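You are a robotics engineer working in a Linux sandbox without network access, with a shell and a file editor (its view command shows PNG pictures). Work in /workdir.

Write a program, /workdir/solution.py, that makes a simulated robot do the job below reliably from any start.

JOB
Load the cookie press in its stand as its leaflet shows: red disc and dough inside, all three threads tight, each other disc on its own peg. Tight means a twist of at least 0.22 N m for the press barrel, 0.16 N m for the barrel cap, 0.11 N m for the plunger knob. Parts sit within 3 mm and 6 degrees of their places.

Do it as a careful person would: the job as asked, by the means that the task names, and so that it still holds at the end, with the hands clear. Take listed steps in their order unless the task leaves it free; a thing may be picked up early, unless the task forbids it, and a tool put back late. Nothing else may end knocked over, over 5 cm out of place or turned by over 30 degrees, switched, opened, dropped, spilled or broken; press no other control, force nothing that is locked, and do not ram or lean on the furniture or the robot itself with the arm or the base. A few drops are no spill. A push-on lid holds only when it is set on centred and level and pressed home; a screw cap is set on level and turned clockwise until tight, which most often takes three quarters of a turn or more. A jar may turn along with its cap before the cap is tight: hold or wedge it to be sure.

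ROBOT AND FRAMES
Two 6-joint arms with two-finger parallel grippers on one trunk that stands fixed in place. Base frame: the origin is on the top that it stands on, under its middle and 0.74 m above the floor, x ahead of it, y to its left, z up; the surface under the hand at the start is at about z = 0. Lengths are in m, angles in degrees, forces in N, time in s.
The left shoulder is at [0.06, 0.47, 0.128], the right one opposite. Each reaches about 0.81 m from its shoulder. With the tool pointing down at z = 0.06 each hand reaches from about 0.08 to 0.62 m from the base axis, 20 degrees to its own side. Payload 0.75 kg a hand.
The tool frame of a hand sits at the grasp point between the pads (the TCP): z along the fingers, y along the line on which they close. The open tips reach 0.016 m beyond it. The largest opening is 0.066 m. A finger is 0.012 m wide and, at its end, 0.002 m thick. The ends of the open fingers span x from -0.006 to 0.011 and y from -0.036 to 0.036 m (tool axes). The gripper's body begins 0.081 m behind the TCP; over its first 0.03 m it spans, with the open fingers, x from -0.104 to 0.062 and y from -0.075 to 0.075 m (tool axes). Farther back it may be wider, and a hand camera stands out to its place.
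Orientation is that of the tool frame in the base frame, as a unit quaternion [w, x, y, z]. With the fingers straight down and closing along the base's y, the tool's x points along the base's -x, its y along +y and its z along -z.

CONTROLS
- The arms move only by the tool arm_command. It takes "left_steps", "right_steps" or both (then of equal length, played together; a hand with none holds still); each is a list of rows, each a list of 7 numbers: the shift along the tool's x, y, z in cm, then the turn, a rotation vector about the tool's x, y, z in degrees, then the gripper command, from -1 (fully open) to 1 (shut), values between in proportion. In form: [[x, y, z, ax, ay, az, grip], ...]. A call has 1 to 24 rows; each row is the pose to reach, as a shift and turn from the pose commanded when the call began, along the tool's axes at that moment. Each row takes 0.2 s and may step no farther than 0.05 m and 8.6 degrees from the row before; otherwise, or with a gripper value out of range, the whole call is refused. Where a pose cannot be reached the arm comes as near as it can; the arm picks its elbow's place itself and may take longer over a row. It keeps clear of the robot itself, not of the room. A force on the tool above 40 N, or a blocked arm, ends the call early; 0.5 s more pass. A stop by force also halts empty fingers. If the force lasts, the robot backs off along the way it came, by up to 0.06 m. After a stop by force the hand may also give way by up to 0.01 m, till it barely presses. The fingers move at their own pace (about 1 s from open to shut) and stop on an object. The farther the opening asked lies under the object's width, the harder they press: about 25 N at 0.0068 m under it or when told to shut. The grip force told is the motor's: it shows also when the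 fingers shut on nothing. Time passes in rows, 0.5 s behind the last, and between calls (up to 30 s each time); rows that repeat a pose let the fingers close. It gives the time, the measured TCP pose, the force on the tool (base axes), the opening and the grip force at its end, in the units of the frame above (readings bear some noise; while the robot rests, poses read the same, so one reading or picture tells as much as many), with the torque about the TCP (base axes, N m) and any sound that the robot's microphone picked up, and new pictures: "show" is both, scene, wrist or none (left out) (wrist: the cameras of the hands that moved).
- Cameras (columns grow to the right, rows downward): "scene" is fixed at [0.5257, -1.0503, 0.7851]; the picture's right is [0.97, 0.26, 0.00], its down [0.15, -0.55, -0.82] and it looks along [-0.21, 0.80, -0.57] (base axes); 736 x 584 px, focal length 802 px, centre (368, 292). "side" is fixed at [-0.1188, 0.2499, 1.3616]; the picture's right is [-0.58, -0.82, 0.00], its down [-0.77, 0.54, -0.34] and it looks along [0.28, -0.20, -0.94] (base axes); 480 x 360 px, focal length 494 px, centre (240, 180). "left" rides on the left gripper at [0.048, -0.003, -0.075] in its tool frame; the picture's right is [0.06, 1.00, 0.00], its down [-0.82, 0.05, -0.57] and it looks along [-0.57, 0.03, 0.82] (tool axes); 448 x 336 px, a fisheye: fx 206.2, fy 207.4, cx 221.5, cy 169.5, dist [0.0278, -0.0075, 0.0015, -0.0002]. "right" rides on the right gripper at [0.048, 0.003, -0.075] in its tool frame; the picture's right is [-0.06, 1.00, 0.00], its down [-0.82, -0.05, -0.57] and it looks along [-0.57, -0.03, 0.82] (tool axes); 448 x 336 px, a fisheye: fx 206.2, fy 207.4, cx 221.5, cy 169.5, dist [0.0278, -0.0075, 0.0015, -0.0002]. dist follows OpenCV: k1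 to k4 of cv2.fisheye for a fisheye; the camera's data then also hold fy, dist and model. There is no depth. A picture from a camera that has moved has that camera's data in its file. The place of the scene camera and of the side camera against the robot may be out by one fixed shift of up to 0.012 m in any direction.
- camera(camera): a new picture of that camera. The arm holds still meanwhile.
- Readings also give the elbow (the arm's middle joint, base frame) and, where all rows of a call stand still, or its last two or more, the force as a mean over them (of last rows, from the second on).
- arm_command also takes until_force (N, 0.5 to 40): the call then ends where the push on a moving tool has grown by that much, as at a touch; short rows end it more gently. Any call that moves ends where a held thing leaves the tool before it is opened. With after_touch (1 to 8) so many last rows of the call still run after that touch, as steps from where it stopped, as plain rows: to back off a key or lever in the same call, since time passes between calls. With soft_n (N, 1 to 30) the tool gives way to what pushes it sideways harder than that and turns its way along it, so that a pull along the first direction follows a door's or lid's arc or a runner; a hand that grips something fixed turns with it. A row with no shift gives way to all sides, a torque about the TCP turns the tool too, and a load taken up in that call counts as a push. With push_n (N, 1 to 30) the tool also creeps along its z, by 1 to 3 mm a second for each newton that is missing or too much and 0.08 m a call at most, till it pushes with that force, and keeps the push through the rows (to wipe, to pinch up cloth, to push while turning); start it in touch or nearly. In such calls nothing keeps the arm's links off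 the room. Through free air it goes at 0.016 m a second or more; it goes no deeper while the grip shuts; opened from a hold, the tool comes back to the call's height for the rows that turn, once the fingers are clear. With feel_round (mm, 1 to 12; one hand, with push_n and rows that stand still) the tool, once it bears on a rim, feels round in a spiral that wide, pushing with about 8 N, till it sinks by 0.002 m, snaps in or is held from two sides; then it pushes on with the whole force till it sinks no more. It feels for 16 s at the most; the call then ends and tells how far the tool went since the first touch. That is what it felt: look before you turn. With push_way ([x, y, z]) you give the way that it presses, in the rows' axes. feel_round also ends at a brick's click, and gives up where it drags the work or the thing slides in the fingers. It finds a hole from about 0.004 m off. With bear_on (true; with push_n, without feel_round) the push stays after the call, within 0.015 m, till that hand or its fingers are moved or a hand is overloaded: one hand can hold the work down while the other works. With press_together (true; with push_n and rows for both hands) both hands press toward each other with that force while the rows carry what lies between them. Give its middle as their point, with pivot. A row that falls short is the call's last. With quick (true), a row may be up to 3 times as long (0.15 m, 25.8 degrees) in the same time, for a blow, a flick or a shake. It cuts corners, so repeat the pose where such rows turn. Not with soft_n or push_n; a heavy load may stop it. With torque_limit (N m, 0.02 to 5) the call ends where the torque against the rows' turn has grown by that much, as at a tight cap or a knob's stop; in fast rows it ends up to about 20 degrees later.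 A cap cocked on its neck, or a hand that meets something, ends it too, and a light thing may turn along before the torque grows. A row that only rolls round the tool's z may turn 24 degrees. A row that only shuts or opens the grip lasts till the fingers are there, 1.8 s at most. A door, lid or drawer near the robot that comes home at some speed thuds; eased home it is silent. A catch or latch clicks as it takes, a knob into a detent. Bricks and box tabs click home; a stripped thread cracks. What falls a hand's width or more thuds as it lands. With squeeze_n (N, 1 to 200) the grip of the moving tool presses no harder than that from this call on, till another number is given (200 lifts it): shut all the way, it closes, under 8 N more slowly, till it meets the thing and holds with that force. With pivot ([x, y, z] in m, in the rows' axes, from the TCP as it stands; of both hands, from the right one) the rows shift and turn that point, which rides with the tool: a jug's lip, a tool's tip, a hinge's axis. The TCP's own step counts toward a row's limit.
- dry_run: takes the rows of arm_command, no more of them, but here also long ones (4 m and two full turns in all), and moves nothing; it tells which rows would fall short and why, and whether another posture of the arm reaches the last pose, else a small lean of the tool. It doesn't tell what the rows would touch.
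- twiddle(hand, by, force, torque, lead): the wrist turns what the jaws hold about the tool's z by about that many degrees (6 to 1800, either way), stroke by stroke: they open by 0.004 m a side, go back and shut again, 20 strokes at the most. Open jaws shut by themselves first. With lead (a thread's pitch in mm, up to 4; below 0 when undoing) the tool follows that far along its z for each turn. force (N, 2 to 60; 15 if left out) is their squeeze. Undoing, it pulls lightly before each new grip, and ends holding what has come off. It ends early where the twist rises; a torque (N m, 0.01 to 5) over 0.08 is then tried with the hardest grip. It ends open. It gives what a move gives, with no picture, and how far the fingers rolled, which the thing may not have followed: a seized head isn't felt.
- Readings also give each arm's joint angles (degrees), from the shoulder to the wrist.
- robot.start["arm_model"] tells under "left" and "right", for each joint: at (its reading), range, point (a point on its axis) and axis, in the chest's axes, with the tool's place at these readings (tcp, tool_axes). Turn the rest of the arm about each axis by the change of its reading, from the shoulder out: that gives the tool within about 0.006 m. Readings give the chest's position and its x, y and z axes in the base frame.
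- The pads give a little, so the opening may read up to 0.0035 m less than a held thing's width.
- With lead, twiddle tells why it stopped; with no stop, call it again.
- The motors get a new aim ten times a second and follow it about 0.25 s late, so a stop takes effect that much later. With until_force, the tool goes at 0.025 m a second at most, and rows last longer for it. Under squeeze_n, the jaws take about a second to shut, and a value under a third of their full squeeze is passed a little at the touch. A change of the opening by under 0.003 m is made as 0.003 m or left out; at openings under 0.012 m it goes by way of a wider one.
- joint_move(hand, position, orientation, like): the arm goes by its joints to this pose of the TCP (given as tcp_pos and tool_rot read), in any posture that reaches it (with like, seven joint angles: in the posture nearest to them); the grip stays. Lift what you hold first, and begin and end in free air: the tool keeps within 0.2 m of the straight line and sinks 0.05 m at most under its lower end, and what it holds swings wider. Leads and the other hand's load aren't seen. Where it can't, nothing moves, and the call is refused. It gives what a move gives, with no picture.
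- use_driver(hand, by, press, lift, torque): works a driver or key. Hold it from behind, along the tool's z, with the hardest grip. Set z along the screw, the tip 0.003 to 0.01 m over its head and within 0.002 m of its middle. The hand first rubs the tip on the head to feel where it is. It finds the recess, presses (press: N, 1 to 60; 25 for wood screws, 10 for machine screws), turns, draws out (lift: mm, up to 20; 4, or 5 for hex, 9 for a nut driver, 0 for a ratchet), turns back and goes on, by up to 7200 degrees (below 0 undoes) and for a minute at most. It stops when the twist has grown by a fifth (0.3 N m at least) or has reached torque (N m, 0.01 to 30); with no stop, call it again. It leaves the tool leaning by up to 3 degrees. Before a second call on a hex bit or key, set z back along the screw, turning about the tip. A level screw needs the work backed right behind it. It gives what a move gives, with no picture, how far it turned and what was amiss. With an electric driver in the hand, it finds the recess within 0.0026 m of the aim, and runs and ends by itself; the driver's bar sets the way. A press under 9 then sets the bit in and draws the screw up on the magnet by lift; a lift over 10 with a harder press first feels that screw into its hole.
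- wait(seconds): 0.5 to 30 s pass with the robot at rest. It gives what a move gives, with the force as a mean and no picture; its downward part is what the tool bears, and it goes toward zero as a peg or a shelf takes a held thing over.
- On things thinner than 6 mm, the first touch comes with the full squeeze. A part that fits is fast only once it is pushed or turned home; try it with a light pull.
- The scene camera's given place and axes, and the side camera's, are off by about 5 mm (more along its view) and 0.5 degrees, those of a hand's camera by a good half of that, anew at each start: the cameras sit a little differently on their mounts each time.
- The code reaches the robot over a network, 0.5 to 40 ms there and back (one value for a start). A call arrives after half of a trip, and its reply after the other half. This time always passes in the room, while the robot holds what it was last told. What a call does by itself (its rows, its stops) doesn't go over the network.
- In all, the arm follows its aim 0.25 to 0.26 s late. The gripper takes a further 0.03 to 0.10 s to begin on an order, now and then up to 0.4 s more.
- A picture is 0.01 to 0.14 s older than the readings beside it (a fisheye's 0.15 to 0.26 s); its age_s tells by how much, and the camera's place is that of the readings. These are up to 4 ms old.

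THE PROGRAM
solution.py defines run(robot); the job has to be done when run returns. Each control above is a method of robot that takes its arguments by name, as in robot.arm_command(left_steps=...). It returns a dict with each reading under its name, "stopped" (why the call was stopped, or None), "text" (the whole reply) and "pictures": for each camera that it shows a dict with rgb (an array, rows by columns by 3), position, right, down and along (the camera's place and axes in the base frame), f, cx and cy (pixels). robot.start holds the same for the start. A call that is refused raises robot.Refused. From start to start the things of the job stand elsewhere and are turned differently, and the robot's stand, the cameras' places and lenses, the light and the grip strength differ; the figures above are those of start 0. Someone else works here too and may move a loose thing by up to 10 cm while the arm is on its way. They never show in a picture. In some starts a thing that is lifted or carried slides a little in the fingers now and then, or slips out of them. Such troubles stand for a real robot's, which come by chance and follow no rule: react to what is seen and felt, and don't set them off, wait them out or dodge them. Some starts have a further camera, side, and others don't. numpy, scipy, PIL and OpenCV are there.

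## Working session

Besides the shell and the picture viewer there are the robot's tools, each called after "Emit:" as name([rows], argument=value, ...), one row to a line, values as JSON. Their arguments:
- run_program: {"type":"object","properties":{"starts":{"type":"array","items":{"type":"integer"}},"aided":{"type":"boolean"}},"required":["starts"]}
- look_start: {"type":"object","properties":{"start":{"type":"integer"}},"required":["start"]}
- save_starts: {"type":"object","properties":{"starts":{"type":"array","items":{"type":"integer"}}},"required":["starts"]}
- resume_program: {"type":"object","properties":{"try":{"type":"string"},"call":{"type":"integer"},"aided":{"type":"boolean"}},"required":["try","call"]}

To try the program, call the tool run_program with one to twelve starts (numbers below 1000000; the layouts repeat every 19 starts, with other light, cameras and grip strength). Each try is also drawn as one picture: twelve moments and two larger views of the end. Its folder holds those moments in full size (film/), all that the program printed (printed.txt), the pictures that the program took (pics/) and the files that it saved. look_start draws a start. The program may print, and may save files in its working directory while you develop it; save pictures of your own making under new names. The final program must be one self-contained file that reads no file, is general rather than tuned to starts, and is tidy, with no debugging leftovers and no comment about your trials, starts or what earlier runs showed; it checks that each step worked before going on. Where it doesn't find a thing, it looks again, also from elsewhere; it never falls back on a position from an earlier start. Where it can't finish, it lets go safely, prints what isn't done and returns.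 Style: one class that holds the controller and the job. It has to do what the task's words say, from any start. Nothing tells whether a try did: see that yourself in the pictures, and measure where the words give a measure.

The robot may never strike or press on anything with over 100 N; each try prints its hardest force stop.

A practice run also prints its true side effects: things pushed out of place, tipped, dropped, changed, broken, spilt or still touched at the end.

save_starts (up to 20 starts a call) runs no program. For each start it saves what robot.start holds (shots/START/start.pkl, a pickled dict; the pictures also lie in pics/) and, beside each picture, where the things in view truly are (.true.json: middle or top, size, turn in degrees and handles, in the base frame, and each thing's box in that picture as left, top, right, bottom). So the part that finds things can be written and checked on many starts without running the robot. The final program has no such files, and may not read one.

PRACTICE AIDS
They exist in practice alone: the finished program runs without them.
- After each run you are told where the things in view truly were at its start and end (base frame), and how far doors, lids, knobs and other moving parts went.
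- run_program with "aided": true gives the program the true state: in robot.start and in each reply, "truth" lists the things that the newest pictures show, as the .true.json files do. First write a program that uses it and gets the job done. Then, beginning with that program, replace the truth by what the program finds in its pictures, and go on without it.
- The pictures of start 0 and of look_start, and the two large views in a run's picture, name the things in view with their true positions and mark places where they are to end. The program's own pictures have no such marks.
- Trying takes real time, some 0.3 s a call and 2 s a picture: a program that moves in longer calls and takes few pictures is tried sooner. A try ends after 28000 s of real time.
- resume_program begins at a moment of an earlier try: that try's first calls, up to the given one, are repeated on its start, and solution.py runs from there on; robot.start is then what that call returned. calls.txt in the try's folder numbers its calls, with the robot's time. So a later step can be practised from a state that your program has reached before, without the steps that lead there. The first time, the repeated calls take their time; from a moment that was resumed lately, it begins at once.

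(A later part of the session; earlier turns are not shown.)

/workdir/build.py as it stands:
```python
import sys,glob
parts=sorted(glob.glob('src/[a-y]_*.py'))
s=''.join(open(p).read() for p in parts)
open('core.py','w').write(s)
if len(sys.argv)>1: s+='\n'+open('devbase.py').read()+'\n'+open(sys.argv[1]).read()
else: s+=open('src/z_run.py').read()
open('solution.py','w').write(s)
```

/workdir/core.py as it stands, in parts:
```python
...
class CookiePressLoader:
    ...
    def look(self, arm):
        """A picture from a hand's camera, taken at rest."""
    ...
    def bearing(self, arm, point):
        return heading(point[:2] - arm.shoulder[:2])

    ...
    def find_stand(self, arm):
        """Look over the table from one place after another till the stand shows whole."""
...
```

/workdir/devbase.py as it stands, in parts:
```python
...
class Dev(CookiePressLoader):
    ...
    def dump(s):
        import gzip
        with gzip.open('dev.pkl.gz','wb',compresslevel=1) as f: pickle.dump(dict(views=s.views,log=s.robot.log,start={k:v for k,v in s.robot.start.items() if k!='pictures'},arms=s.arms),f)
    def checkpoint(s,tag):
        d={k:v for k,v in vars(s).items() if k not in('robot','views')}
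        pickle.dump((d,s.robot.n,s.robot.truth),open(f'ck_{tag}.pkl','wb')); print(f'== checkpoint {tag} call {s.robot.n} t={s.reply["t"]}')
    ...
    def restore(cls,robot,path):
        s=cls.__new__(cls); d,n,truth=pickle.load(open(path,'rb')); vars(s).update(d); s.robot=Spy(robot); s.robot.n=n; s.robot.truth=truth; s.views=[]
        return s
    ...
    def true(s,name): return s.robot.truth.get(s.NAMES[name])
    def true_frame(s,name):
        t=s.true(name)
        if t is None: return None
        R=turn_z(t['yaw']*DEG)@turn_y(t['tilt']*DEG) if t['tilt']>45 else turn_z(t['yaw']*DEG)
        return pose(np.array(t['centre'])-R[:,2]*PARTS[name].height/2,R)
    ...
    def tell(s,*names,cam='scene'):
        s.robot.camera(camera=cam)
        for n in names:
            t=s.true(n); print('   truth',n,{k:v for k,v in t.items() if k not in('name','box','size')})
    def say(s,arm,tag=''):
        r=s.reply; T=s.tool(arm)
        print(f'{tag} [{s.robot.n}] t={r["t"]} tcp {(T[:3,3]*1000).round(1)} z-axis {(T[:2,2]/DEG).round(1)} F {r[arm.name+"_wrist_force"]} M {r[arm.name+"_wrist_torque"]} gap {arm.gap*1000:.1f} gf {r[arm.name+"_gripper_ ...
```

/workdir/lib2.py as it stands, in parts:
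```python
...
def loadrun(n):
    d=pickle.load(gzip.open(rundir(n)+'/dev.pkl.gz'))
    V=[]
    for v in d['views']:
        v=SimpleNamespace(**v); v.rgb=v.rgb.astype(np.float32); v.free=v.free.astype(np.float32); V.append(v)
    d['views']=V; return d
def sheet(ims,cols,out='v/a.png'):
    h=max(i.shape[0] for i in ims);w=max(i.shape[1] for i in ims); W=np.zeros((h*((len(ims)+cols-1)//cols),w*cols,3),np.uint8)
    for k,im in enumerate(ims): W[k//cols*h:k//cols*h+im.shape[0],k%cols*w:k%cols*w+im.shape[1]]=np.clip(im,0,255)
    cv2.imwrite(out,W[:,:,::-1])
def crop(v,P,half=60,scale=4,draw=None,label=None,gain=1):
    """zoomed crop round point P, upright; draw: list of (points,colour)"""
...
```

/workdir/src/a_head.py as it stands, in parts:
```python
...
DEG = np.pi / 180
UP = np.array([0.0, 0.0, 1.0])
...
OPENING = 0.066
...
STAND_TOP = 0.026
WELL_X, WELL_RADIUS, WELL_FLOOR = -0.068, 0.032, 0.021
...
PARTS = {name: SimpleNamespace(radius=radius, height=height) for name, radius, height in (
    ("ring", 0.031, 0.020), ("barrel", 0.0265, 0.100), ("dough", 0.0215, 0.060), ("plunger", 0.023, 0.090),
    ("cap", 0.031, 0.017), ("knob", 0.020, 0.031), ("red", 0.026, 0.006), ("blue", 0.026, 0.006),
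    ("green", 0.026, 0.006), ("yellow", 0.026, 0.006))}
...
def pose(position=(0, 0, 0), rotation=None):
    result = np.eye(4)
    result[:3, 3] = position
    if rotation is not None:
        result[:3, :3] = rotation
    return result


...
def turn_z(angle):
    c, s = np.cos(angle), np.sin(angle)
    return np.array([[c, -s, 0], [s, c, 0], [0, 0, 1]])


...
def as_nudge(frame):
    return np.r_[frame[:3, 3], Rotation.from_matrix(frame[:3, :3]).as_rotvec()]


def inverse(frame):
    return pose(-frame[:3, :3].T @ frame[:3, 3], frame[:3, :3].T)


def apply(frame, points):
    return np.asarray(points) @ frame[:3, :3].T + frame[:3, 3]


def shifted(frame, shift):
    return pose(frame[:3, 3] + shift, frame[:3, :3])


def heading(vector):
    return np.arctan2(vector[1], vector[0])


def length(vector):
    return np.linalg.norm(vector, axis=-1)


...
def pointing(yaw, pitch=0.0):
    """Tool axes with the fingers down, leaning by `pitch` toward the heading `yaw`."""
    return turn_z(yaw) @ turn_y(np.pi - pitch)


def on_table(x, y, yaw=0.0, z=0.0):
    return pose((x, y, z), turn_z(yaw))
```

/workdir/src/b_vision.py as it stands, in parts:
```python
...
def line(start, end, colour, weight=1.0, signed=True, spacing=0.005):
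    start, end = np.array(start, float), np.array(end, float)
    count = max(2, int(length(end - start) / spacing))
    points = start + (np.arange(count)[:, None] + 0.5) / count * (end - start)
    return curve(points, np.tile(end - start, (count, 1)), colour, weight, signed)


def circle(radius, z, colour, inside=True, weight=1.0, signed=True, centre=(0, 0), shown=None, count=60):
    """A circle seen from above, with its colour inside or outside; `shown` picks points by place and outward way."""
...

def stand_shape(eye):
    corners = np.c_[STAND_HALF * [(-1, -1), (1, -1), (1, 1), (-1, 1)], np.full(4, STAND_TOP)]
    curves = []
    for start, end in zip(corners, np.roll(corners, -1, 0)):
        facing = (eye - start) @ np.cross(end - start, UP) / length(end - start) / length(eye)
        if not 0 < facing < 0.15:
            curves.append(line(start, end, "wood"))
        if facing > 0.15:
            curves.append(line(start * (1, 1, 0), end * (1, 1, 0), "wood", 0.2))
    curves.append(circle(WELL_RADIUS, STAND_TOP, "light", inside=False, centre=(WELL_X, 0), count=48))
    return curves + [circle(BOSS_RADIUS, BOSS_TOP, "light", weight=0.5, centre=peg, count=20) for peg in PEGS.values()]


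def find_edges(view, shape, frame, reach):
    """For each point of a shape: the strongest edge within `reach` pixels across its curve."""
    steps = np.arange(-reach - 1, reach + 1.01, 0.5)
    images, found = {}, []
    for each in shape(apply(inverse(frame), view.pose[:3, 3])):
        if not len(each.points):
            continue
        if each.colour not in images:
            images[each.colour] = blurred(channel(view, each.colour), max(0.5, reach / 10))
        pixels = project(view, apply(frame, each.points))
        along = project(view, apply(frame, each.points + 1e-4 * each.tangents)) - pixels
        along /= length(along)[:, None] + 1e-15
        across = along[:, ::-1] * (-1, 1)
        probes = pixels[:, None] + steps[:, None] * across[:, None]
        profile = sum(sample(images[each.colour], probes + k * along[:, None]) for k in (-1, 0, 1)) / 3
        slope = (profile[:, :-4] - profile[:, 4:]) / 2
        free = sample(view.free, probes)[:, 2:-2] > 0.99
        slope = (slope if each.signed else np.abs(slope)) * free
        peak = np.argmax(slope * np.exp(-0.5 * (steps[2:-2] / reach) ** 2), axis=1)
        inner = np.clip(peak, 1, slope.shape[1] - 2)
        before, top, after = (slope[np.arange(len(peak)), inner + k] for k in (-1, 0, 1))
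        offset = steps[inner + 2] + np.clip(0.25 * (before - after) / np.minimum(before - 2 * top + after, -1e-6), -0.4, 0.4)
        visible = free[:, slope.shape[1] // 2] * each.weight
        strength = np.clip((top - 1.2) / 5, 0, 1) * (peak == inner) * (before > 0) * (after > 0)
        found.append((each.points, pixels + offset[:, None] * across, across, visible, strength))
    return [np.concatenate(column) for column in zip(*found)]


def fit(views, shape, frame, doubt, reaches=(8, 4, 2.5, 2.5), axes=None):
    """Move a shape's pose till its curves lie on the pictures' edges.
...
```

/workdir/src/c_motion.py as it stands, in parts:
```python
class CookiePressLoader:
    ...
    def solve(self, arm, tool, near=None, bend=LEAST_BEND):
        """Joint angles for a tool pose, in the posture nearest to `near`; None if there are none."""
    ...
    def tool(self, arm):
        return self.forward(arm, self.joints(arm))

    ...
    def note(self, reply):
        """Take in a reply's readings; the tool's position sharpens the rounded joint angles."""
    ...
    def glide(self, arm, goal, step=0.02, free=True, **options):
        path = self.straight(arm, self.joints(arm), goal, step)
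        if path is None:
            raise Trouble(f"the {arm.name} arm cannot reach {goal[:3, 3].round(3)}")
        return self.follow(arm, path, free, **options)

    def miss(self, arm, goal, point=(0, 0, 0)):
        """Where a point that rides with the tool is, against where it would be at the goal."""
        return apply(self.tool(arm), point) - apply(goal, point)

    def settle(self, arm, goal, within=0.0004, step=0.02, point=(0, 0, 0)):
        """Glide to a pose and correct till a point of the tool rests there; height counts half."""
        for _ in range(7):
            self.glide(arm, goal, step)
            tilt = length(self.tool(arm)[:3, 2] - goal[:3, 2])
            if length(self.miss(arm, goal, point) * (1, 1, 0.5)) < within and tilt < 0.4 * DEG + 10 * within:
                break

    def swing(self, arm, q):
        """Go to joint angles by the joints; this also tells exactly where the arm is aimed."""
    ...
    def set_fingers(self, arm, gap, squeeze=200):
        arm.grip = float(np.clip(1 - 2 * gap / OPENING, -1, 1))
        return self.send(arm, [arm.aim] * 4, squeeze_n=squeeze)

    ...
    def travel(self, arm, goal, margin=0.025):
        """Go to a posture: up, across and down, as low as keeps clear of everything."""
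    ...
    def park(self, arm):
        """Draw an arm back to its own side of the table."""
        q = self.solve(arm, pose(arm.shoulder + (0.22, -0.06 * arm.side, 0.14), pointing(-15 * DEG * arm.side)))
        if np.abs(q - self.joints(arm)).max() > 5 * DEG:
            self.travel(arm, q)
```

View /workdir/v/a.png

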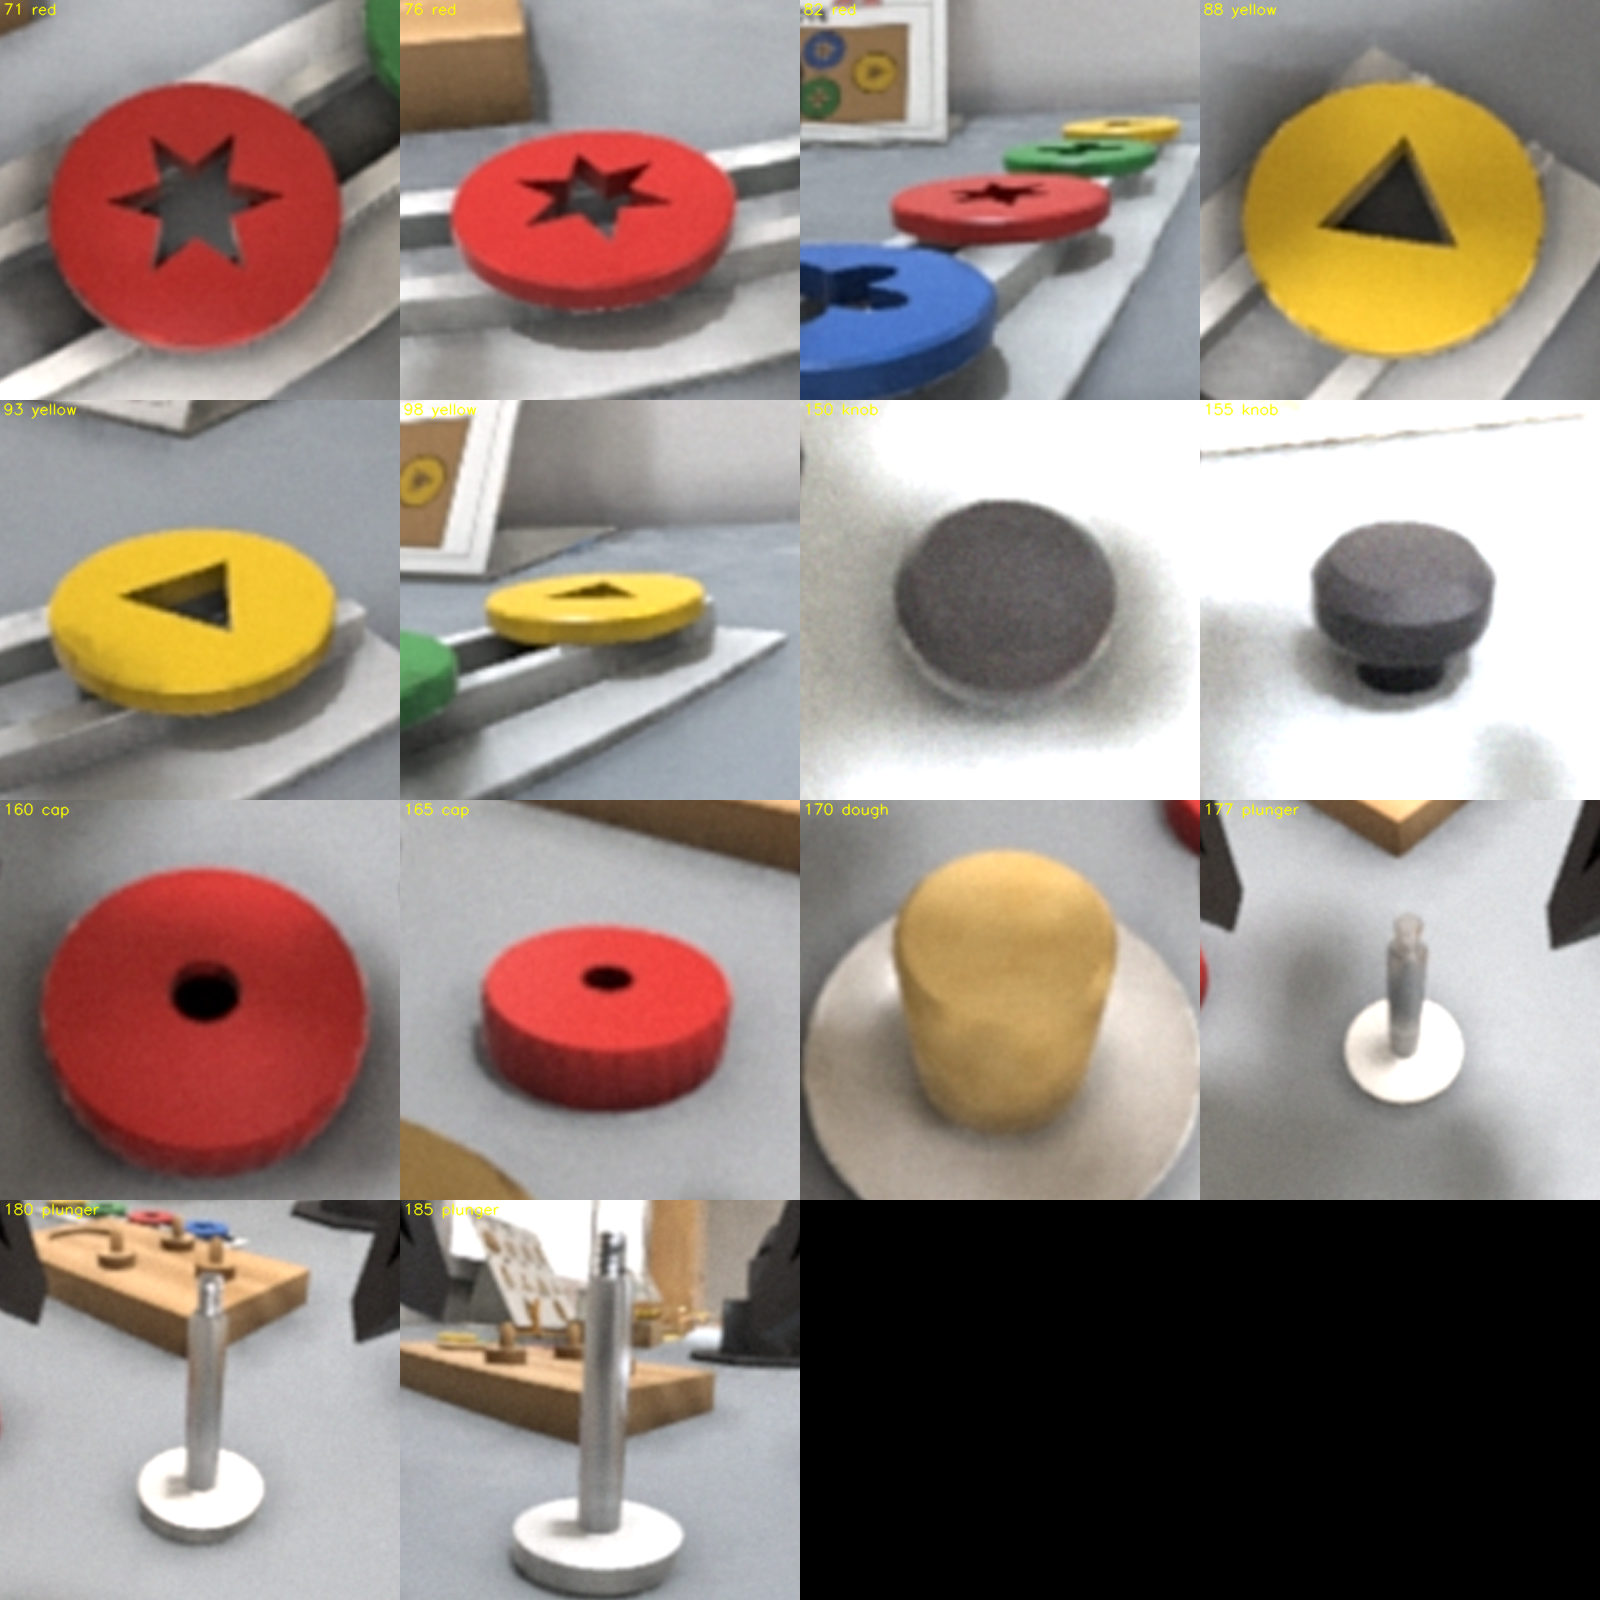

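```bash
cd /workdir && python3 - <<'EOF'
s=open('src/b_vision.py').read()
s=s.replace('''def stand_shape(eye):''','''def outline(eye, profile, colour, weight=1.0, signed=True):
    """The outline of a convex solid turned about z; its profile (radius, z in mm) runs from foot to top."""
    profile = np.array([(0, profile[0][1]), *profile, (0, profile[-1][1])]) / 1e3
    normals = np.diff(profile, axis=0)[:, ::-1] * (1, -1)

    def facing(points, outward, k):
        return ((eye - points) * (normals[k, 0] * outward + normals[k, 1] * UP)).sum(1) > 0

    curves = [circle(*profile[k], colour, upper, weight, signed, count=int(12 + 1600 * profile[k, 0]),
                     shown=lambda p, o: (facing(p, o, k) == upper) & (facing(p, o, k - 1) != upper))
              for k in range(1, len(profile) - 1) for upper in (True, False)]
    for low, high, normal in zip(profile[1:-2], profile[2:-1], normals[1:-1]):
        cosine = (low[0] - normal[1] / normal[0] * (eye[2] - low[1])) / (length(eye[:2]) + 1e-9)
        for side in (1, -1) if abs(cosine) < 1 else ():
            outward = turn_z(heading(eye) + side * np.arccos(cosine))[:, 0]
            ends = [radius * outward + z * UP for radius, z in (low, high)]
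            curves.append(line(*ends[::side], colour, weight, signed, 0.004))
    return curves


def stand_shape(eye):''')
s=s.replace('''def find_edges(''','''def part_shape(name):
    """The edges by which a part is known."""
    def near(points, outward, eye):
        return ((eye - points) * outward).sum(1) > 0.15 * length(eye - points)

    def ring(eye):
        return [circle(0.031, 0.02, "light"), circle(0.0275, 0.02, "light", inside=False)]

    def barrel(eye):
        bands = [circle(0.0265, z + 0.0015 * way, "dark", way < 0, shown=lambda p, o: near(p, o, eye))
                 for z in (0.0185, 0.0815) for way in (-1, 1)]
        for band in bands:
            band.tangents = -band.tangents
        return bands

    def plunger(eye):
        return outline(eye, [(23, 0), (23, 8)], "light") + outline(eye, [(5, 12), (5, 80)], "light", 0.5, False)

    def cap(eye):
        return outline(eye, [(30.7, 0), (30.7, 17)], "red") + [circle(0.0065, 0.017, "red", inside=False, count=16)]

    return {"ring": ring, "barrel": barrel, "plunger": plunger, "cap": cap,
            "dough": lambda eye: outline(eye, [(19, 0), (21.3, 2), (21.3, 58), (19, 60)], "wood"),
            "knob": lambda eye: outline(eye, [(14, 12), (20, 17), (20, 26), (14, 31)], "dark"),
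            }.get(name, lambda eye: outline(eye, [(26, 0), (26, 6)], name))


def find_edges(''',1)
open('src/b_vision.py','w').write(s)
EOF
python3 build.py e3.py; cat > t10.py <<'EOF'
from lib2 import *
d=loadrun(12); V=[v for v in d['views'] if hasattr(v,'tag')]
ims=[]
def drawn(v,shape,F):
    out=[]
    for cv in shape(apply(inverse(F),v.pose[:3,3])):
        if len(cv.points): out.append((apply(F,cv.points),(0,255,0)))
    return out
for n in sys.argv[1:]:
    W=[v for v in V if v.tag==n]; F0=W[0].places[n]; sh=part_shape(n)
    doubt=[.005,.005,.002,1e-4,1e-4,.05 if n=='barrel' else 1e-4]
    r=fit(W,sh,F0,doubt); print(n,'all',(r.pose[:3,3]-F0[:3,3])*1000,round(r.share,2))
    for v in W:
        r=fit([v],sh,F0,doubt); print('   ',v.n,(r.pose[:3,3]-F0[:3,3])*1000,round(r.share,2),round(r.visible))
        half=dict(barrel=90,plunger=80).get(n,55)
        ims.append(crop(v,apply(F0,(0,0,PARTS[n].height/2)),half,200/half,draw=drawn(v,sh,r.pose),label=f'{v.n} {n}',gain=1.2))
sheet(ims,4)
EOF
python3 t10.py ring barrel knob cap dough plunger red
```

```text
ring all [-1.5   0.37 -0.7 ] 0.53
    120 [-1.3   0.25 -1.28] 0.77 120
    125 [ 0.67  0.6  -2.06] 0.74 120
    130 [ 8.18 -2.24 -1.53] 0.39 120
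barrel all [2.19 1.01 0.17] 0.47
    135 [1.61 0.91 1.67] 0.52 92
    140 [-1.16  1.39  1.62] 0.5 72
    145 [-0.88  3.33  0.45] 0.47 66
knob all [-0.33 -0.59 -2.79] 0.57
    150 [ 0.67 -2.13 -7.32] 0.64 48
    155 [-0.56 -0.33 -2.33] 0.8 52
cap all [-1.69  0.55 -2.28] 0.74
    160 [-1.34  0.37 -4.09] 0.94 85
    165 [-1.03 -2.53 -3.7 ] 1.0 85
dough all [-0.82 -0.31 -1.82] 1.0
    170 [-0.82 -0.31 -1.82] 1.0 74
plunger all [-1.21 -1.19 -0.11] 0.53
    177 [-1.42 -1.64 -2.76] 0.64 79
    180 [  0.99 -10.89  -6.2 ] 0.33 79
    185 [ 0.33 -3.93 -1.3 ] 0.66 78
red all [-0.82  0.6  -1.16] 0.73
    71 [-0.43  0.83 -3.23] 1.0 57
    76 [ 0.27  3.01 -3.08] 0.95 57
    82 [ 4.33  0.   -1.92] 1.0 57
```

View /workdir/v/a.png

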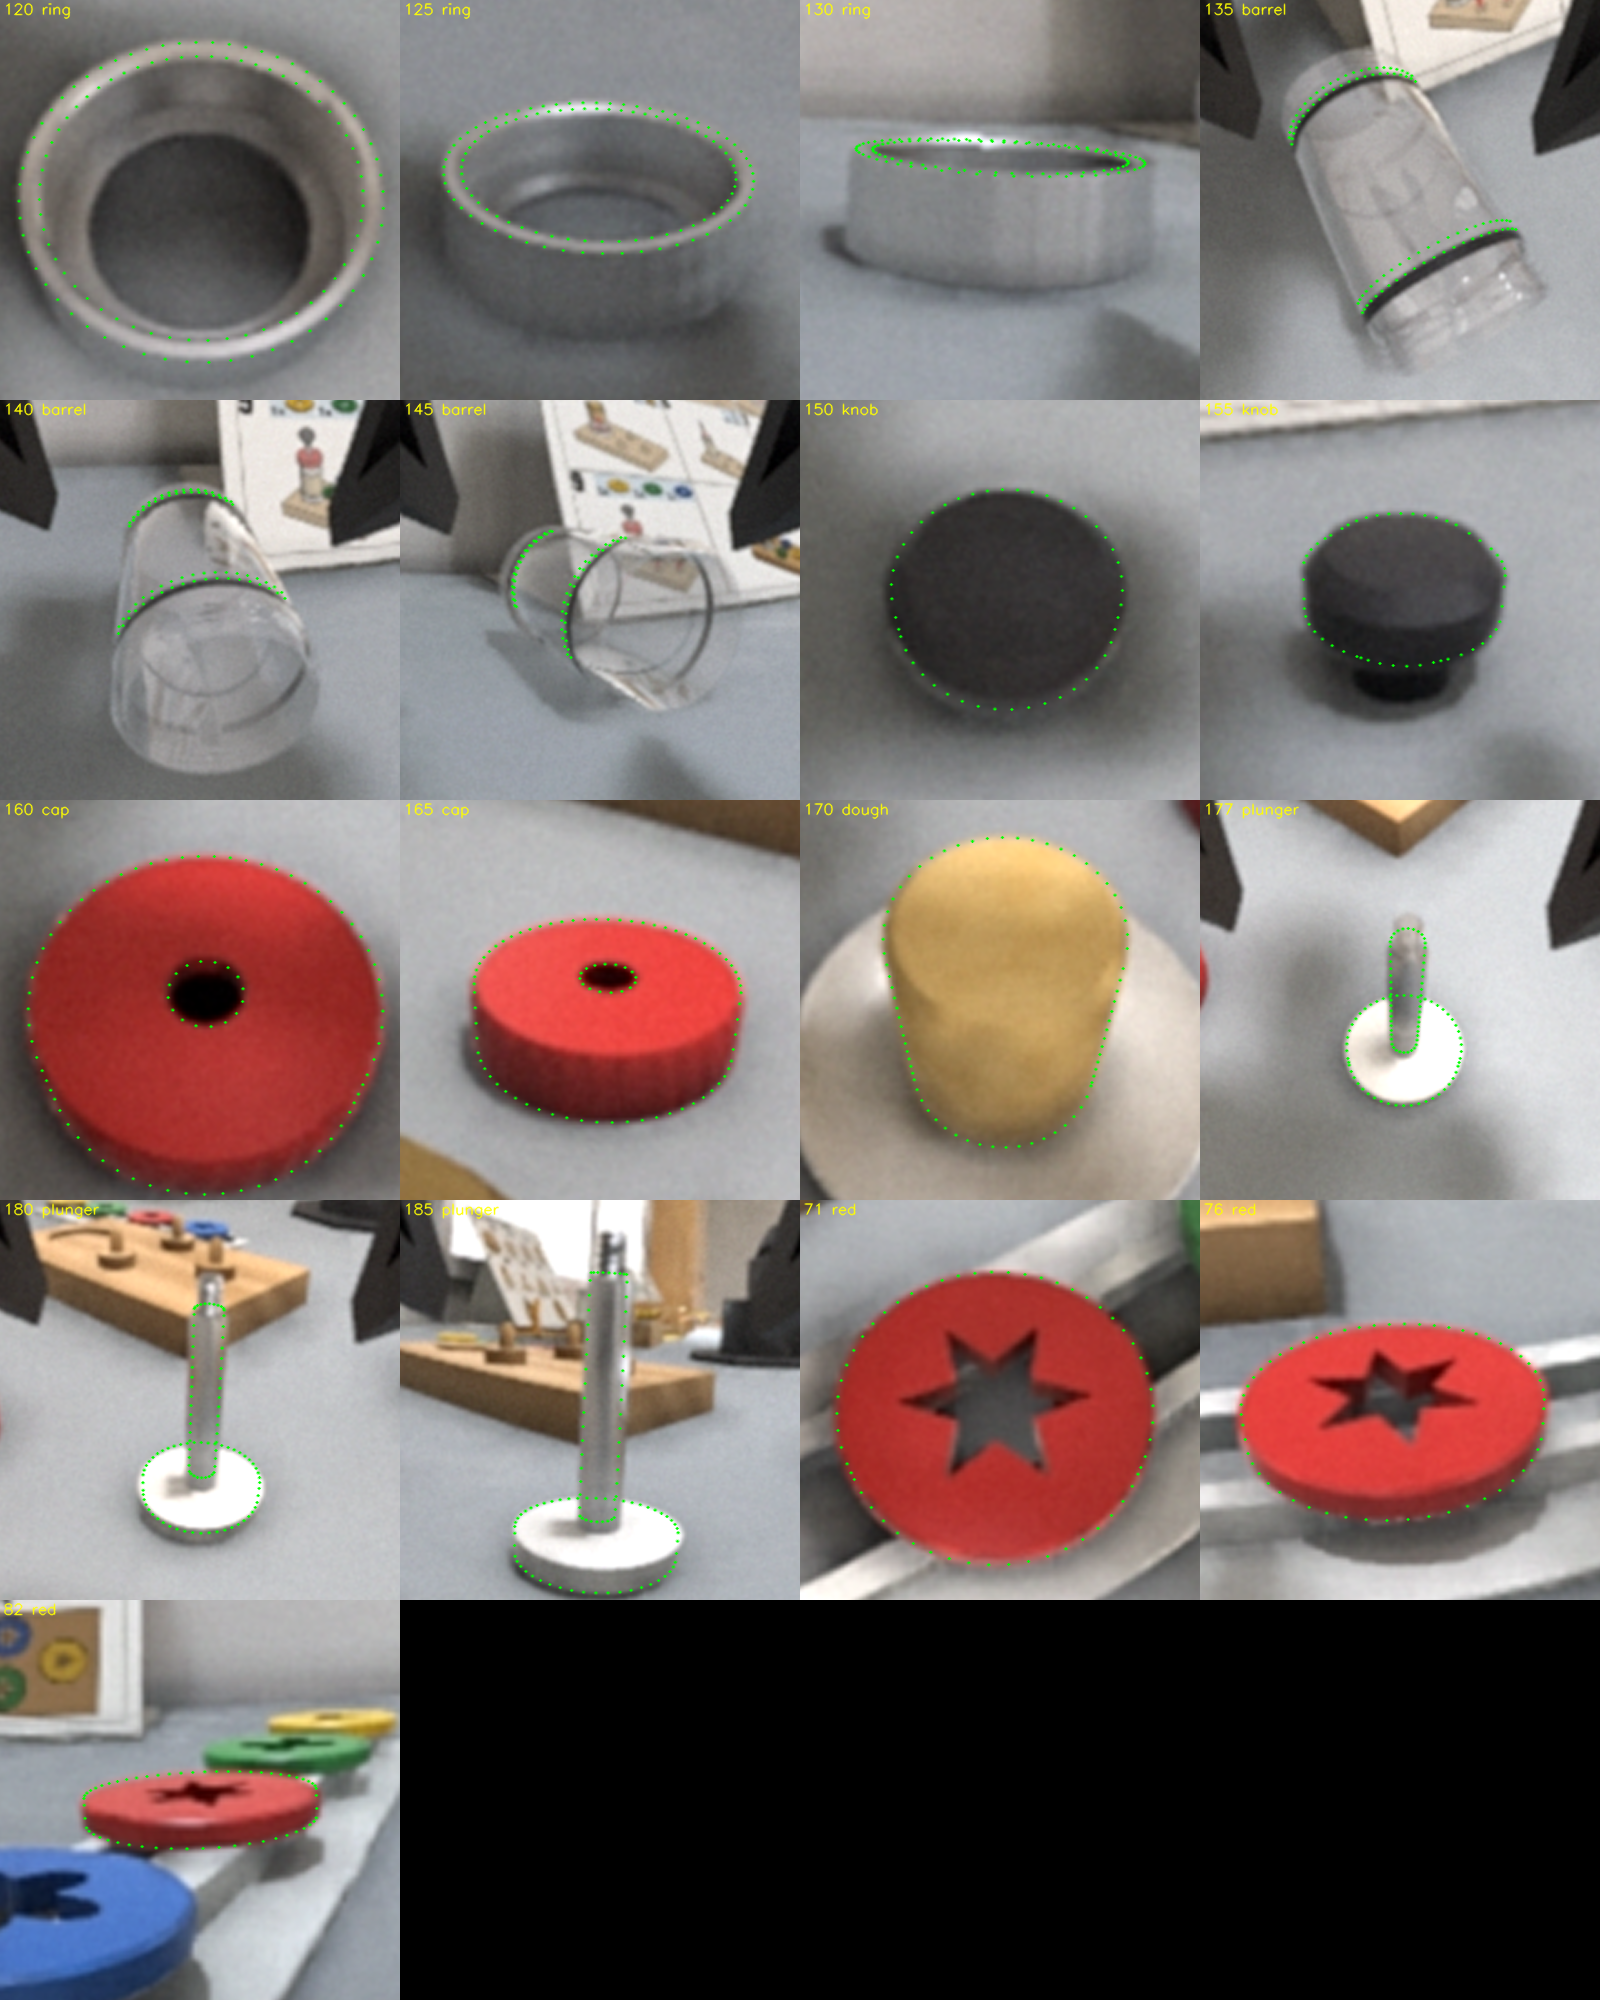

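```bash
cd /workdir && python3 - <<'EOF'
s=open('src/b_vision.py').read()
s=s.replace('''        bands = [circle(0.0265, z + 0.0015 * way, "dark", way < 0, shown=lambda p, o: near(p, o, eye))
                 for z in (0.0185, 0.0815) for way in (-1, 1)]
        for band in bands:
            band.tangents = -band.tangents
        return bands
''','''        return [circle(0.0263, z + 0.0014 * way, "dark", way < 0, shown=lambda p, o: near(p, o, eye))
                for z in (0.017, 0.083) for way in (-1, 1)]
''')
s=s.replace('''outline(eye, [(23, 0), (23, 8)], "light") + outline(eye, [(5, 12), (5, 80)], "light", 0.5, False)''','''[circle(0.0227, 0.008, "light")] + outline(eye, [(5, 12), (5, 80)], "light", 0.5, False)[-2:]''')
s=s.replace("outline(eye, [(26, 0), (26, 6)], name)","outline(eye, [(25.2, 0), (25.9, 1), (25.9, 5), (25.2, 6)], name)")
s=s.replace("[(30.7, 0), (30.7, 17)]","[(30.4, 0), (30.4, 16), (29.6, 17)]").replace("[(14, 12), (20, 17), (20, 26), (14, 31)]","[(13, 12), (19.7, 17), (19.7, 25), (13, 31)]")
s=s.replace('circle(0.031, 0.02, "light"), circle(0.0275','circle(0.0306, 0.02, "light"), circle(0.0272')
open('src/b_vision.py','w').write(s)
EOF
python3 build.py e3.py; python3 t10.py ring barrel knob cap dough plunger red yellow
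cat > x1.py <<'EOF'
PAD=np.array([0.004,0,0.010])
def grasp_tool(foot,h,yaw,pitch=0): 
    R=pointing(yaw,pitch); return pose(foot+h*UP-R@PAD,R)
def restand(c,arm):
    v,sg=c.find_stand(arm); r=fit([v],stand_shape,on_table(*sg.pose[:2,3],heading(sg.pose[:,0])),[.005,.005,1e-4,1e-4,1e-4,.05]); c.stand=on_table(*r.pose[:2,3],heading(r.pose[:,0])); print('stand',c.stand[:2,3]*1000,c.true('stand')['centre'])
def raw(c,arm,rows,**k):
    r=c.robot.arm_command(**{arm.name+'_steps':[[*x,arm.grip] for x in rows]},**k); arm.aim=None; c.note(r); return r
def refine(c,arm,name,tool,up=.06):
    c.travel(arm,c.solve(arm,shifted(tool,up*UP))); v=c.look(arm); v.tag=name; c.views[-1]['tag']=name
    F=c.true_frame(name); r=fit([v],part_shape(name),F,[.005,.005,.0005,1e-4,1e-4,.05 if name=='barrel' else 1e-4]); print(name,'seen',(r.pose[:3,3]-F[:3,3])*1000,round(r.share,2))
    c.places[name]=r.pose; return r.pose
def pick(c,arm,name,h,yaw=None,pitch=0,squeeze=200,gap=OPENING,up=.06):
    F=c.true_frame(name); yaw=c.bearing(arm,F[:3,3]) if yaw is None else yaw
    c.set_fingers(arm,gap)
    F=refine(c,arm,name,grasp_tool(F[:3,3],h,yaw,pitch),up); g=grasp_tool(F[:3,3],h,yaw,pitch)
    c.settle(arm,shifted(g,(PARTS[name].height-h+.012)*UP),.001); c.say(arm,'above')
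    c.settle(arm,g,.001,step=.01); c.say(arm,'at'); print(c.miss(arm,g)*1000)
    c.set_fingers(arm,0,squeeze); c.say(arm,'shut'); arm.held=name; arm.grasp=inverse(c.tool(arm))@F; arm.grasp[1,3]-=apply(arm.grasp,h*UP)[1]
    c.glide(arm,shifted(g,.05*UP)); c.say(arm,'lifted'); inhand(c,arm)
def inhand(c,arm):
    v=c.look(arm); c.views[-1]['tag']='held'; T=c.tool(arm)
    r=fit([v],part_shape(arm.held),T@arm.grasp,[.002,.002,.001,.03,.03,1e-4]); G=inverse(T)@r.pose
    print('in hand',as_nudge(inverse(arm.grasp)@G)[3:]/DEG,'tool-frame foot',G[:3,3]*1000,'was',arm.grasp[:3,3]*1000,round(r.share,2),round(r.visible)); t=c.true_frame(arm.held); print('   true foot',t[:3,3]*1000,'believed',(T@arm.grasp)[:3,3]*1000,'tilt',c.true(arm.held)['tilt'])
def over(c,arm,P,yaw=None):
    """tool pose that puts the held part's foot at P, upright, keeping the grasp's pitch"""
    axis=arm.grasp[:3,2]; pitch=np.arctan2(axis[0],-axis[2]); R=pointing(c.bearing(arm,P) if yaw is None else yaw,pitch)
    return pose(P-R@arm.grasp[:3,3],R)
def release(c,arm,up=.05,gap=OPENING):
    c.places[arm.held]=c.tool(arm)@arm.grasp; c.set_fingers(arm,gap); c.say(arm,'open'); arm.held=None
    c.glide(arm,shifted(c.tool(arm),up*UP)); c.say(arm,'clear')
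def well(c,z=0): return apply(c.stand,(WELL_X,0,z))
Z=[0]*6
EOF
cat > e4.py <<'EOF'
def run(robot):
    c=Dev.restore(robot,'/workdir/runs/011_start0/ck_cal.pkl'); L,R=c.arms
    try:
        c.park(R); pick(c,L,'ring',.013); c.checkpoint('ring')
        restand(c,L)
        print('well dist',[length(well(c)[:2]-a.shoulder[:2]) for a in c.arms])
    except Exception: traceback.print_exc(file=sys.stdout)
    c.dump()
EOF
python3 - <<'EOF'
s=open('/workdir/build.py').read()
s=s.replace("+'\\n'+open(sys.argv[1]).read()","+''.join('\\n'+open(f).read() for f in sys.argv[1:])")
open('/workdir/build.py','w').write(s)
EOF
python3 build.py x1.py e4.py
```

```text
ring all [-1.89  0.46 -0.47] 0.57
    120 [-1.98  0.47  0.05] 0.8 120
    125 [-0.92  0.56 -1.2 ] 0.72 120
    130 [ 6.75 -1.76 -1.36] 0.38 120
barrel all [ 0.2   1.16 -0.25] 0.56
    135 [ 1.12 -0.16 -2.69] 0.91 92
    140 [ 1.34  0.74 -0.73] 0.7 72
    145 [-0.66  1.84  0.57] 0.66 68
knob all [-1.97  0.42 -1.21] 0.68
    150 [ 0.09 -1.6  -4.92] 0.64 47
    155 [-2.51  0.6  -0.78] 0.76 47
cap all [-1.89  1.07 -1.44] 0.97
    160 [-1.78  1.03 -1.89] 0.98 88
    165 [-1.46 -0.42 -2.07] 1.0 88
dough all [-0.82 -0.31 -1.82] 1.0
    170 [-0.82 -0.31 -1.82] 1.0 74
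plunger all [-1.66  0.9   0.71] 0.8
    177 [-2.08  1.29  2.23] 0.86 77
    180 [-1.95  1.84  1.75] 0.84 77
    185 [-1.61  1.94  1.09] 0.77 77
red all [-1.26  0.28 -0.92] 0.97
    71 [-0.97  0.45 -1.35] 1.0 61
    76 [-1.21  0.65 -1.27] 0.94 64
    82 [ 1.2  -0.02 -1.26] 1.0 65
yellow all [-1.49  0.86 -0.95] 0.99
    88 [-1.28  0.97 -1.17] 1.0 61
    93 [-1.43  0.96 -1.4 ] 0.98 66
    98 [ 0.08  1.47 -0.98] 1.0 66
```

Emit:
resume_program(try="011_start0", call=68, aided=true)

```text
start 0: the program ran to its end; ended at 96 s after 31 calls; force stops 0; side effects: press ring is still touched; picture: runs/013_start0/film.png
truly, at the start (base frame, m): press stand middle [0.207, -0.053, 0.028], turned 155.0 degrees; nose ring middle [0.43, 0.34, 0.01], turned -38.0 degrees; blue disc middle [0.234, -0.242, 0.016], turned -112.0 degrees; red disc middle [0.302, -0.269, 0.016], turned -112.0 degrees; green disc middle [0.371, -0.297, 0.016], turned -112.0 degrees; yellow disc middle [0.44, -0.324, 0.016], turned -112.0 degrees; chilled dough log middle [0.257, 0.248, 0.034], turned -75.0 degrees; press plunger middle [0.138, 0.116, 0.045], turned 68.0 degrees; press barrel middle [0.481, 0.205, 0.026], turned -3.0 degrees; barrel cap middle [0.26, 0.122, 0.009], turned 176.0 degrees; plunger knob middle [0.39, 0.127, 0.016], turned -73.0 degrees; white saucer middle [0.257, 0.248, 0.007], turned -75.0 degrees; ribbed drainer middle [0.337, -0.283, 0.007], turned -112.0 degrees; press leaflet middle [0.634, -0.03, 0.133], turned -90.0 degrees
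truly, at the end (base frame, m): press stand middle [0.207, -0.053, 0.028], turned 155.0 degrees; nose ring middle [0.233, 0.152, 0.192], turned -83.0 degrees; blue disc middle [0.234, -0.242, 0.016], turned -112.0 degrees; red disc middle [0.302, -0.269, 0.016], turned -112.0 degrees; green disc middle [0.371, -0.297, 0.016], turned -112.0 degrees; yellow disc middle [0.44, -0.324, 0.016], turned -112.0 degrees; chilled dough log middle [0.257, 0.248, 0.034], turned -75.0 degrees; press plunger middle [0.138, 0.116, 0.045], turned 68.0 degrees; press barrel middle [0.481, 0.205, 0.026], turned -3.0 degrees; barrel cap middle [0.26, 0.122, 0.009], turned 176.0 degrees; plunger knob middle [0.39, 0.127, 0.016], turned -73.0 degrees; white saucer middle [0.257, 0.248, 0.007], turned -75.0 degrees; sugar bee middle [0.305, -0.58, 0.038], turned 0.0 degrees; sugar bee middle [0.253, -0.58, 0.038], turned 0.0 degrees; cake pillar middle [0.357, -0.58, 0.05], turned -90.0 degrees; ribbed drainer middle [0.337, -0.283, 0.007], turned -112.0 degrees
ring seen [-1.02  0.39  0.43] 0.81
above [77] t=77.0 tcp [391.3 382.2  43.8] z-axis [ 0.3 -0. ] F [1.3, -0.6, -0.5] M [-0.04, -0.01, -0.01] gap 66.0 gf 0.1 stop None
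at [80] t=80.2 tcp [392.1 382.4  23.5] z-axis [-0.1 -0.2] F [2.5, -0.1, -1.6] M [0.05, 0.08, -0.01] gap 66.0 gf 0.1 stop None
[0.35 0.34 0.05]
shut [81] t=81.7 tcp [392.1 382.9  23.6] z-axis [0.  0.2] F [0.7, 0.7, 0.3] M [0.0, -0.02, 0.01] gap 60.9 gf 25.4 stop None
lifted [82] t=83.0 tcp [390.7 382.7  72.4] z-axis [0.3 0. ] F [0.8, -0.1, -2.7] M [-0.01, -0.1, -0.06] gap 60.9 gf 25.0 stop None
in hand [-0.02  0.8   0.  ] tool-frame foot [ 4.15  0.86 24.25] was [ 4.03 -0.05 23.21] 0.52 96
   true foot [389. 384.  50.] believed [387.32 383.93  49.63] tilt 0
== checkpoint ring call 84 t=84.0
stand [204.96 -52.37] [0.207, -0.053, 0.028]
well dist [np.float64(0.5887451418284336), np.float64(0.4400869790023881)]
```

```bash
cd /workdir && cat >> x1.py <<'EOF'
def putdown(c,arm,P,yaw=None):
    g=over(c,arm,np.array(P,float),yaw); c.travel(arm,c.solve(arm,shifted(g,.03*UP))); c.settle(arm,shifted(g,.006*UP),.002); c.glide(arm,shifted(g,-.003*UP),step=.004,free=False); c.say(arm,'down'); release(c,arm)
EOF
cat > e4.py <<'EOF'
def run(robot):
    c=Dev.restore(robot,'/workdir/runs/013_start0/ck_ring.pkl'); L,R=c.arms
    try:
        putdown(c,L,(.37,.02,0)); c.park(L); restand(c,R); c.tell('ring'); pick(c,R,'ring',.014); c.checkpoint('ring')
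        g=over(c,R,well(c,STAND_TOP)); c.travel(R,c.solve(R,shifted(g,.03*UP)))
        for off in (0,.0015,.003):
          for mode in ('plain','push','feel'):
            h=shifted(g,(off*.8,off*.6,0)); c.settle(R,shifted(h,.003*UP),.0006); print('---',off,mode,c.miss(R,g)*1000)
            if mode=='plain': c.glide(R,shifted(h,-.012*UP),step=.003,free=False)
            if mode=='push': raw(c,R,[Z]*8,push_n=5)
            if mode=='feel': raw(c,R,[Z]*4,push_n=8,feel_round=5)
            c.say(R); print('  rel',c.miss(R,g)*1000); 
            c.glide(R,shifted(c.tool(R),.02*UP),free=False); c.swing(R,c.solve(R,shifted(g,.02*UP)))
        inhand(c,R)
    except Exception: traceback.print_exc(file=sys.stdout)
    c.dump()
EOF
python3 build.py x1.py e4.py
```

```text
(no output)
```

Emit:
resume_program(try="013_start0", call=84, aided=true)

```text
start 0: the program ran to its end; ended at 100 s after 13 calls; force stops 0; side effects: none; picture: runs/014_start0/film.png
truly, at the start (base frame, m): press stand middle [0.207, -0.053, 0.028], turned 155.0 degrees; nose ring middle [0.43, 0.34, 0.01], turned -38.0 degrees; blue disc middle [0.234, -0.242, 0.016], turned -112.0 degrees; red disc middle [0.302, -0.269, 0.016], turned -112.0 degrees; green disc middle [0.371, -0.297, 0.016], turned -112.0 degrees; yellow disc middle [0.44, -0.324, 0.016], turned -112.0 degrees; chilled dough log middle [0.257, 0.248, 0.034], turned -75.0 degrees; press plunger middle [0.138, 0.116, 0.045], turned 68.0 degrees; press barrel middle [0.481, 0.205, 0.026], turned -3.0 degrees; barrel cap middle [0.26, 0.122, 0.009], turned 176.0 degrees; plunger knob middle [0.39, 0.127, 0.016], turned -73.0 degrees; white saucer middle [0.257, 0.248, 0.007], turned -75.0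 degrees; ribbed drainer middle [0.337, -0.283, 0.007], turned -112.0 degrees; press leaflet middle [0.634, -0.03, 0.133], turned -90.0 degrees
truly, at the end (base frame, m): press stand middle [0.207, -0.053, 0.028], turned 155.0 degrees; nose ring middle [0.372, 0.021, 0.01], turned -77.0 degrees; blue disc middle [0.234, -0.242, 0.016], turned -112.0 degrees; red disc middle [0.302, -0.269, 0.016], turned -112.0 degrees; green disc middle [0.371, -0.297, 0.016], turned -112.0 degrees; yellow disc middle [0.44, -0.324, 0.016], turned -112.0 degrees; chilled dough log middle [0.257, 0.248, 0.034], turned -75.0 degrees; press plunger middle [0.138, 0.116, 0.045], turned 68.0 degrees; press barrel middle [0.481, 0.205, 0.026], turned -3.0 degrees; barrel cap middle [0.26, 0.122, 0.009], turned 176.0 degrees; plunger knob middle [0.39, 0.127, 0.016], turned -73.0 degrees; white saucer middle [0.257, 0.248, 0.007], turned -75.0 degrees; ribbed drainer middle [0.337, -0.283, 0.007], turned -112.0 degrees
down [89] t=90.4 tcp [371.9  17.5  22.3] z-axis [-0.1  0.1] F [-1.7, 2.6, 7.3] M [0.17, 0.02, 0.02] gap 60.9 gf 24.7 stop None
open [90] t=92.8 tcp [372.   17.4  22.3] z-axis [-0.1  0.1] F [0.3, -1.7, 0.1] M [0.07, 0.03, 0.06] gap 66.0 gf 0.0 stop None
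clear [91] t=94.1 tcp [370.   20.   61.9] z-axis [-0.8  1.2] F [1.1, -0.2, -1.4] M [-0.06, -0.01, -0.01] gap 66.0 gf 0.0 stop None
stand [205.19 -51.76] [0.207, -0.053, 0.028]
   truth ring {'centre': [0.372, 0.021, 0.01], 'yaw': -77.0, 'tilt': 0, 'foot_top_z': [0.0, 0.02]}
Traceback (most recent call last):
  File "solution.py", line 860, in run
    putdown(c,L,(.37,.02,0)); c.park(L); restand(c,R); c.tell('ring'); pick(c,R,'ring',.014); c.checkpoint('ring')
                                                                       ~~~~^^^^^^^^^^^^^^^^^
  File "solution.py", line 836, in pick
    F=refine(c,arm,name,grasp_tool(F[:3,3],h,yaw,pitch),up); g=grasp_tool(F[:3,3],h,yaw,pitch)
  File "solution.py", line 830, in refine
    c.travel(arm,c.solve(arm,shifted(tool,up*UP))); v=c.look(arm); v.tag=name; c.views[-1]['tag']=name
    ~~~~~~~~^^^^^^^^^^^^^^^^^^^^^^^^^^^^^^^^^^^^^^
  File "solution.py", line 610, in travel
    heights = [self.forward(arm, q)[2, 3] for q in (start, goal)]
               ~~~~~~~~~~~~^^^^^^^^
  File "solution.py", line 401, in forward
    return self.chain(arm, q)[2]
           ~~~~~~~~~~^^^^^^^^
  File "solution.py", line 393, in chain
    swing = turn_z(q[0])
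                   ~^^^
TypeError: 'NoneType' object is not subscriptable
```

```bash
cd /workdir && head -c 3000 runs/014_start0/printed.txt
```

```text
down [89] t=90.4 tcp [371.9  17.5  22.3] z-axis [-0.1  0.1] F [-1.7, 2.6, 7.3] M [0.17, 0.02, 0.02] gap 60.9 gf 24.7 stop None
open [90] t=92.8 tcp [372.   17.4  22.3] z-axis [-0.1  0.1] F [0.3, -1.7, 0.1] M [0.07, 0.03, 0.06] gap 66.0 gf 0.0 stop None
clear [91] t=94.1 tcp [370.   20.   61.9] z-axis [-0.8  1.2] F [1.1, -0.2, -1.4] M [-0.06, -0.01, -0.01] gap 66.0 gf 0.0 stop None
stand [205.19 -51.76] [0.207, -0.053, 0.028]
   truth ring {'centre': [0.372, 0.021, 0.01], 'yaw': -77.0, 'tilt': 0, 'foot_top_z': [0.0, 0.02]}
Traceback (most recent call last):
  File "solution.py", line 860, in run
    putdown(c,L,(.37,.02,0)); c.park(L); restand(c,R); c.tell('ring'); pick(c,R,'ring',.014); c.checkpoint('ring')
                                                                       ~~~~^^^^^^^^^^^^^^^^^
  File "solution.py", line 836, in pick
    F=refine(c,arm,name,grasp_tool(F[:3,3],h,yaw,pitch),up); g=grasp_tool(F[:3,3],h,yaw,pitch)
  File "solution.py", line 830, in refine
    c.travel(arm,c.solve(arm,shifted(tool,up*UP))); v=c.look(arm); v.tag=name; c.views[-1]['tag']=name
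    ~~~~~~~~^^^^^^^^^^^^^^^^^^^^^^^^^^^^^^^^^^^^^^
  File "solution.py", line 610, in travel
    heights = [self.forward(arm, q)[2, 3] for q in (start, goal)]
               ~~~~~~~~~~~~^^^^^^^^
  File "solution.py", line 401, in forward
    return self.chain(arm, q)[2]
           ~~~~~~~~~~^^^^^^^^
  File "solution.py", line 393, in chain
    swing = turn_z(q[0])
                   ~^^^
TypeError: 'NoneType' object is not subscriptable
```

```bash
cd /workdir && sed -i "s/putdown(c,L,(.37,.02,0)); c.park(L); restand(c,R); c.tell('ring'); pick(c,R,'ring',.014)/c.tell('ring'); c.stand=on_table(.2052,-.0518,heading(c.stand[:,0])); pick(c,R,'ring',.014,pitch=15*DEG)/" e4.py && python3 - <<'EOF'
s=open('/workdir/e4.py').read()
s=s.replace("        c.tell('ring'); c.stand","        putdown(c,L,(.37,.02,0)); c.park(L); c.tell('ring'); c.stand")
open('/workdir/e4.py','w').write(s)
EOF
python3 build.py x1.py e4.py
```

```text
(no output)
```

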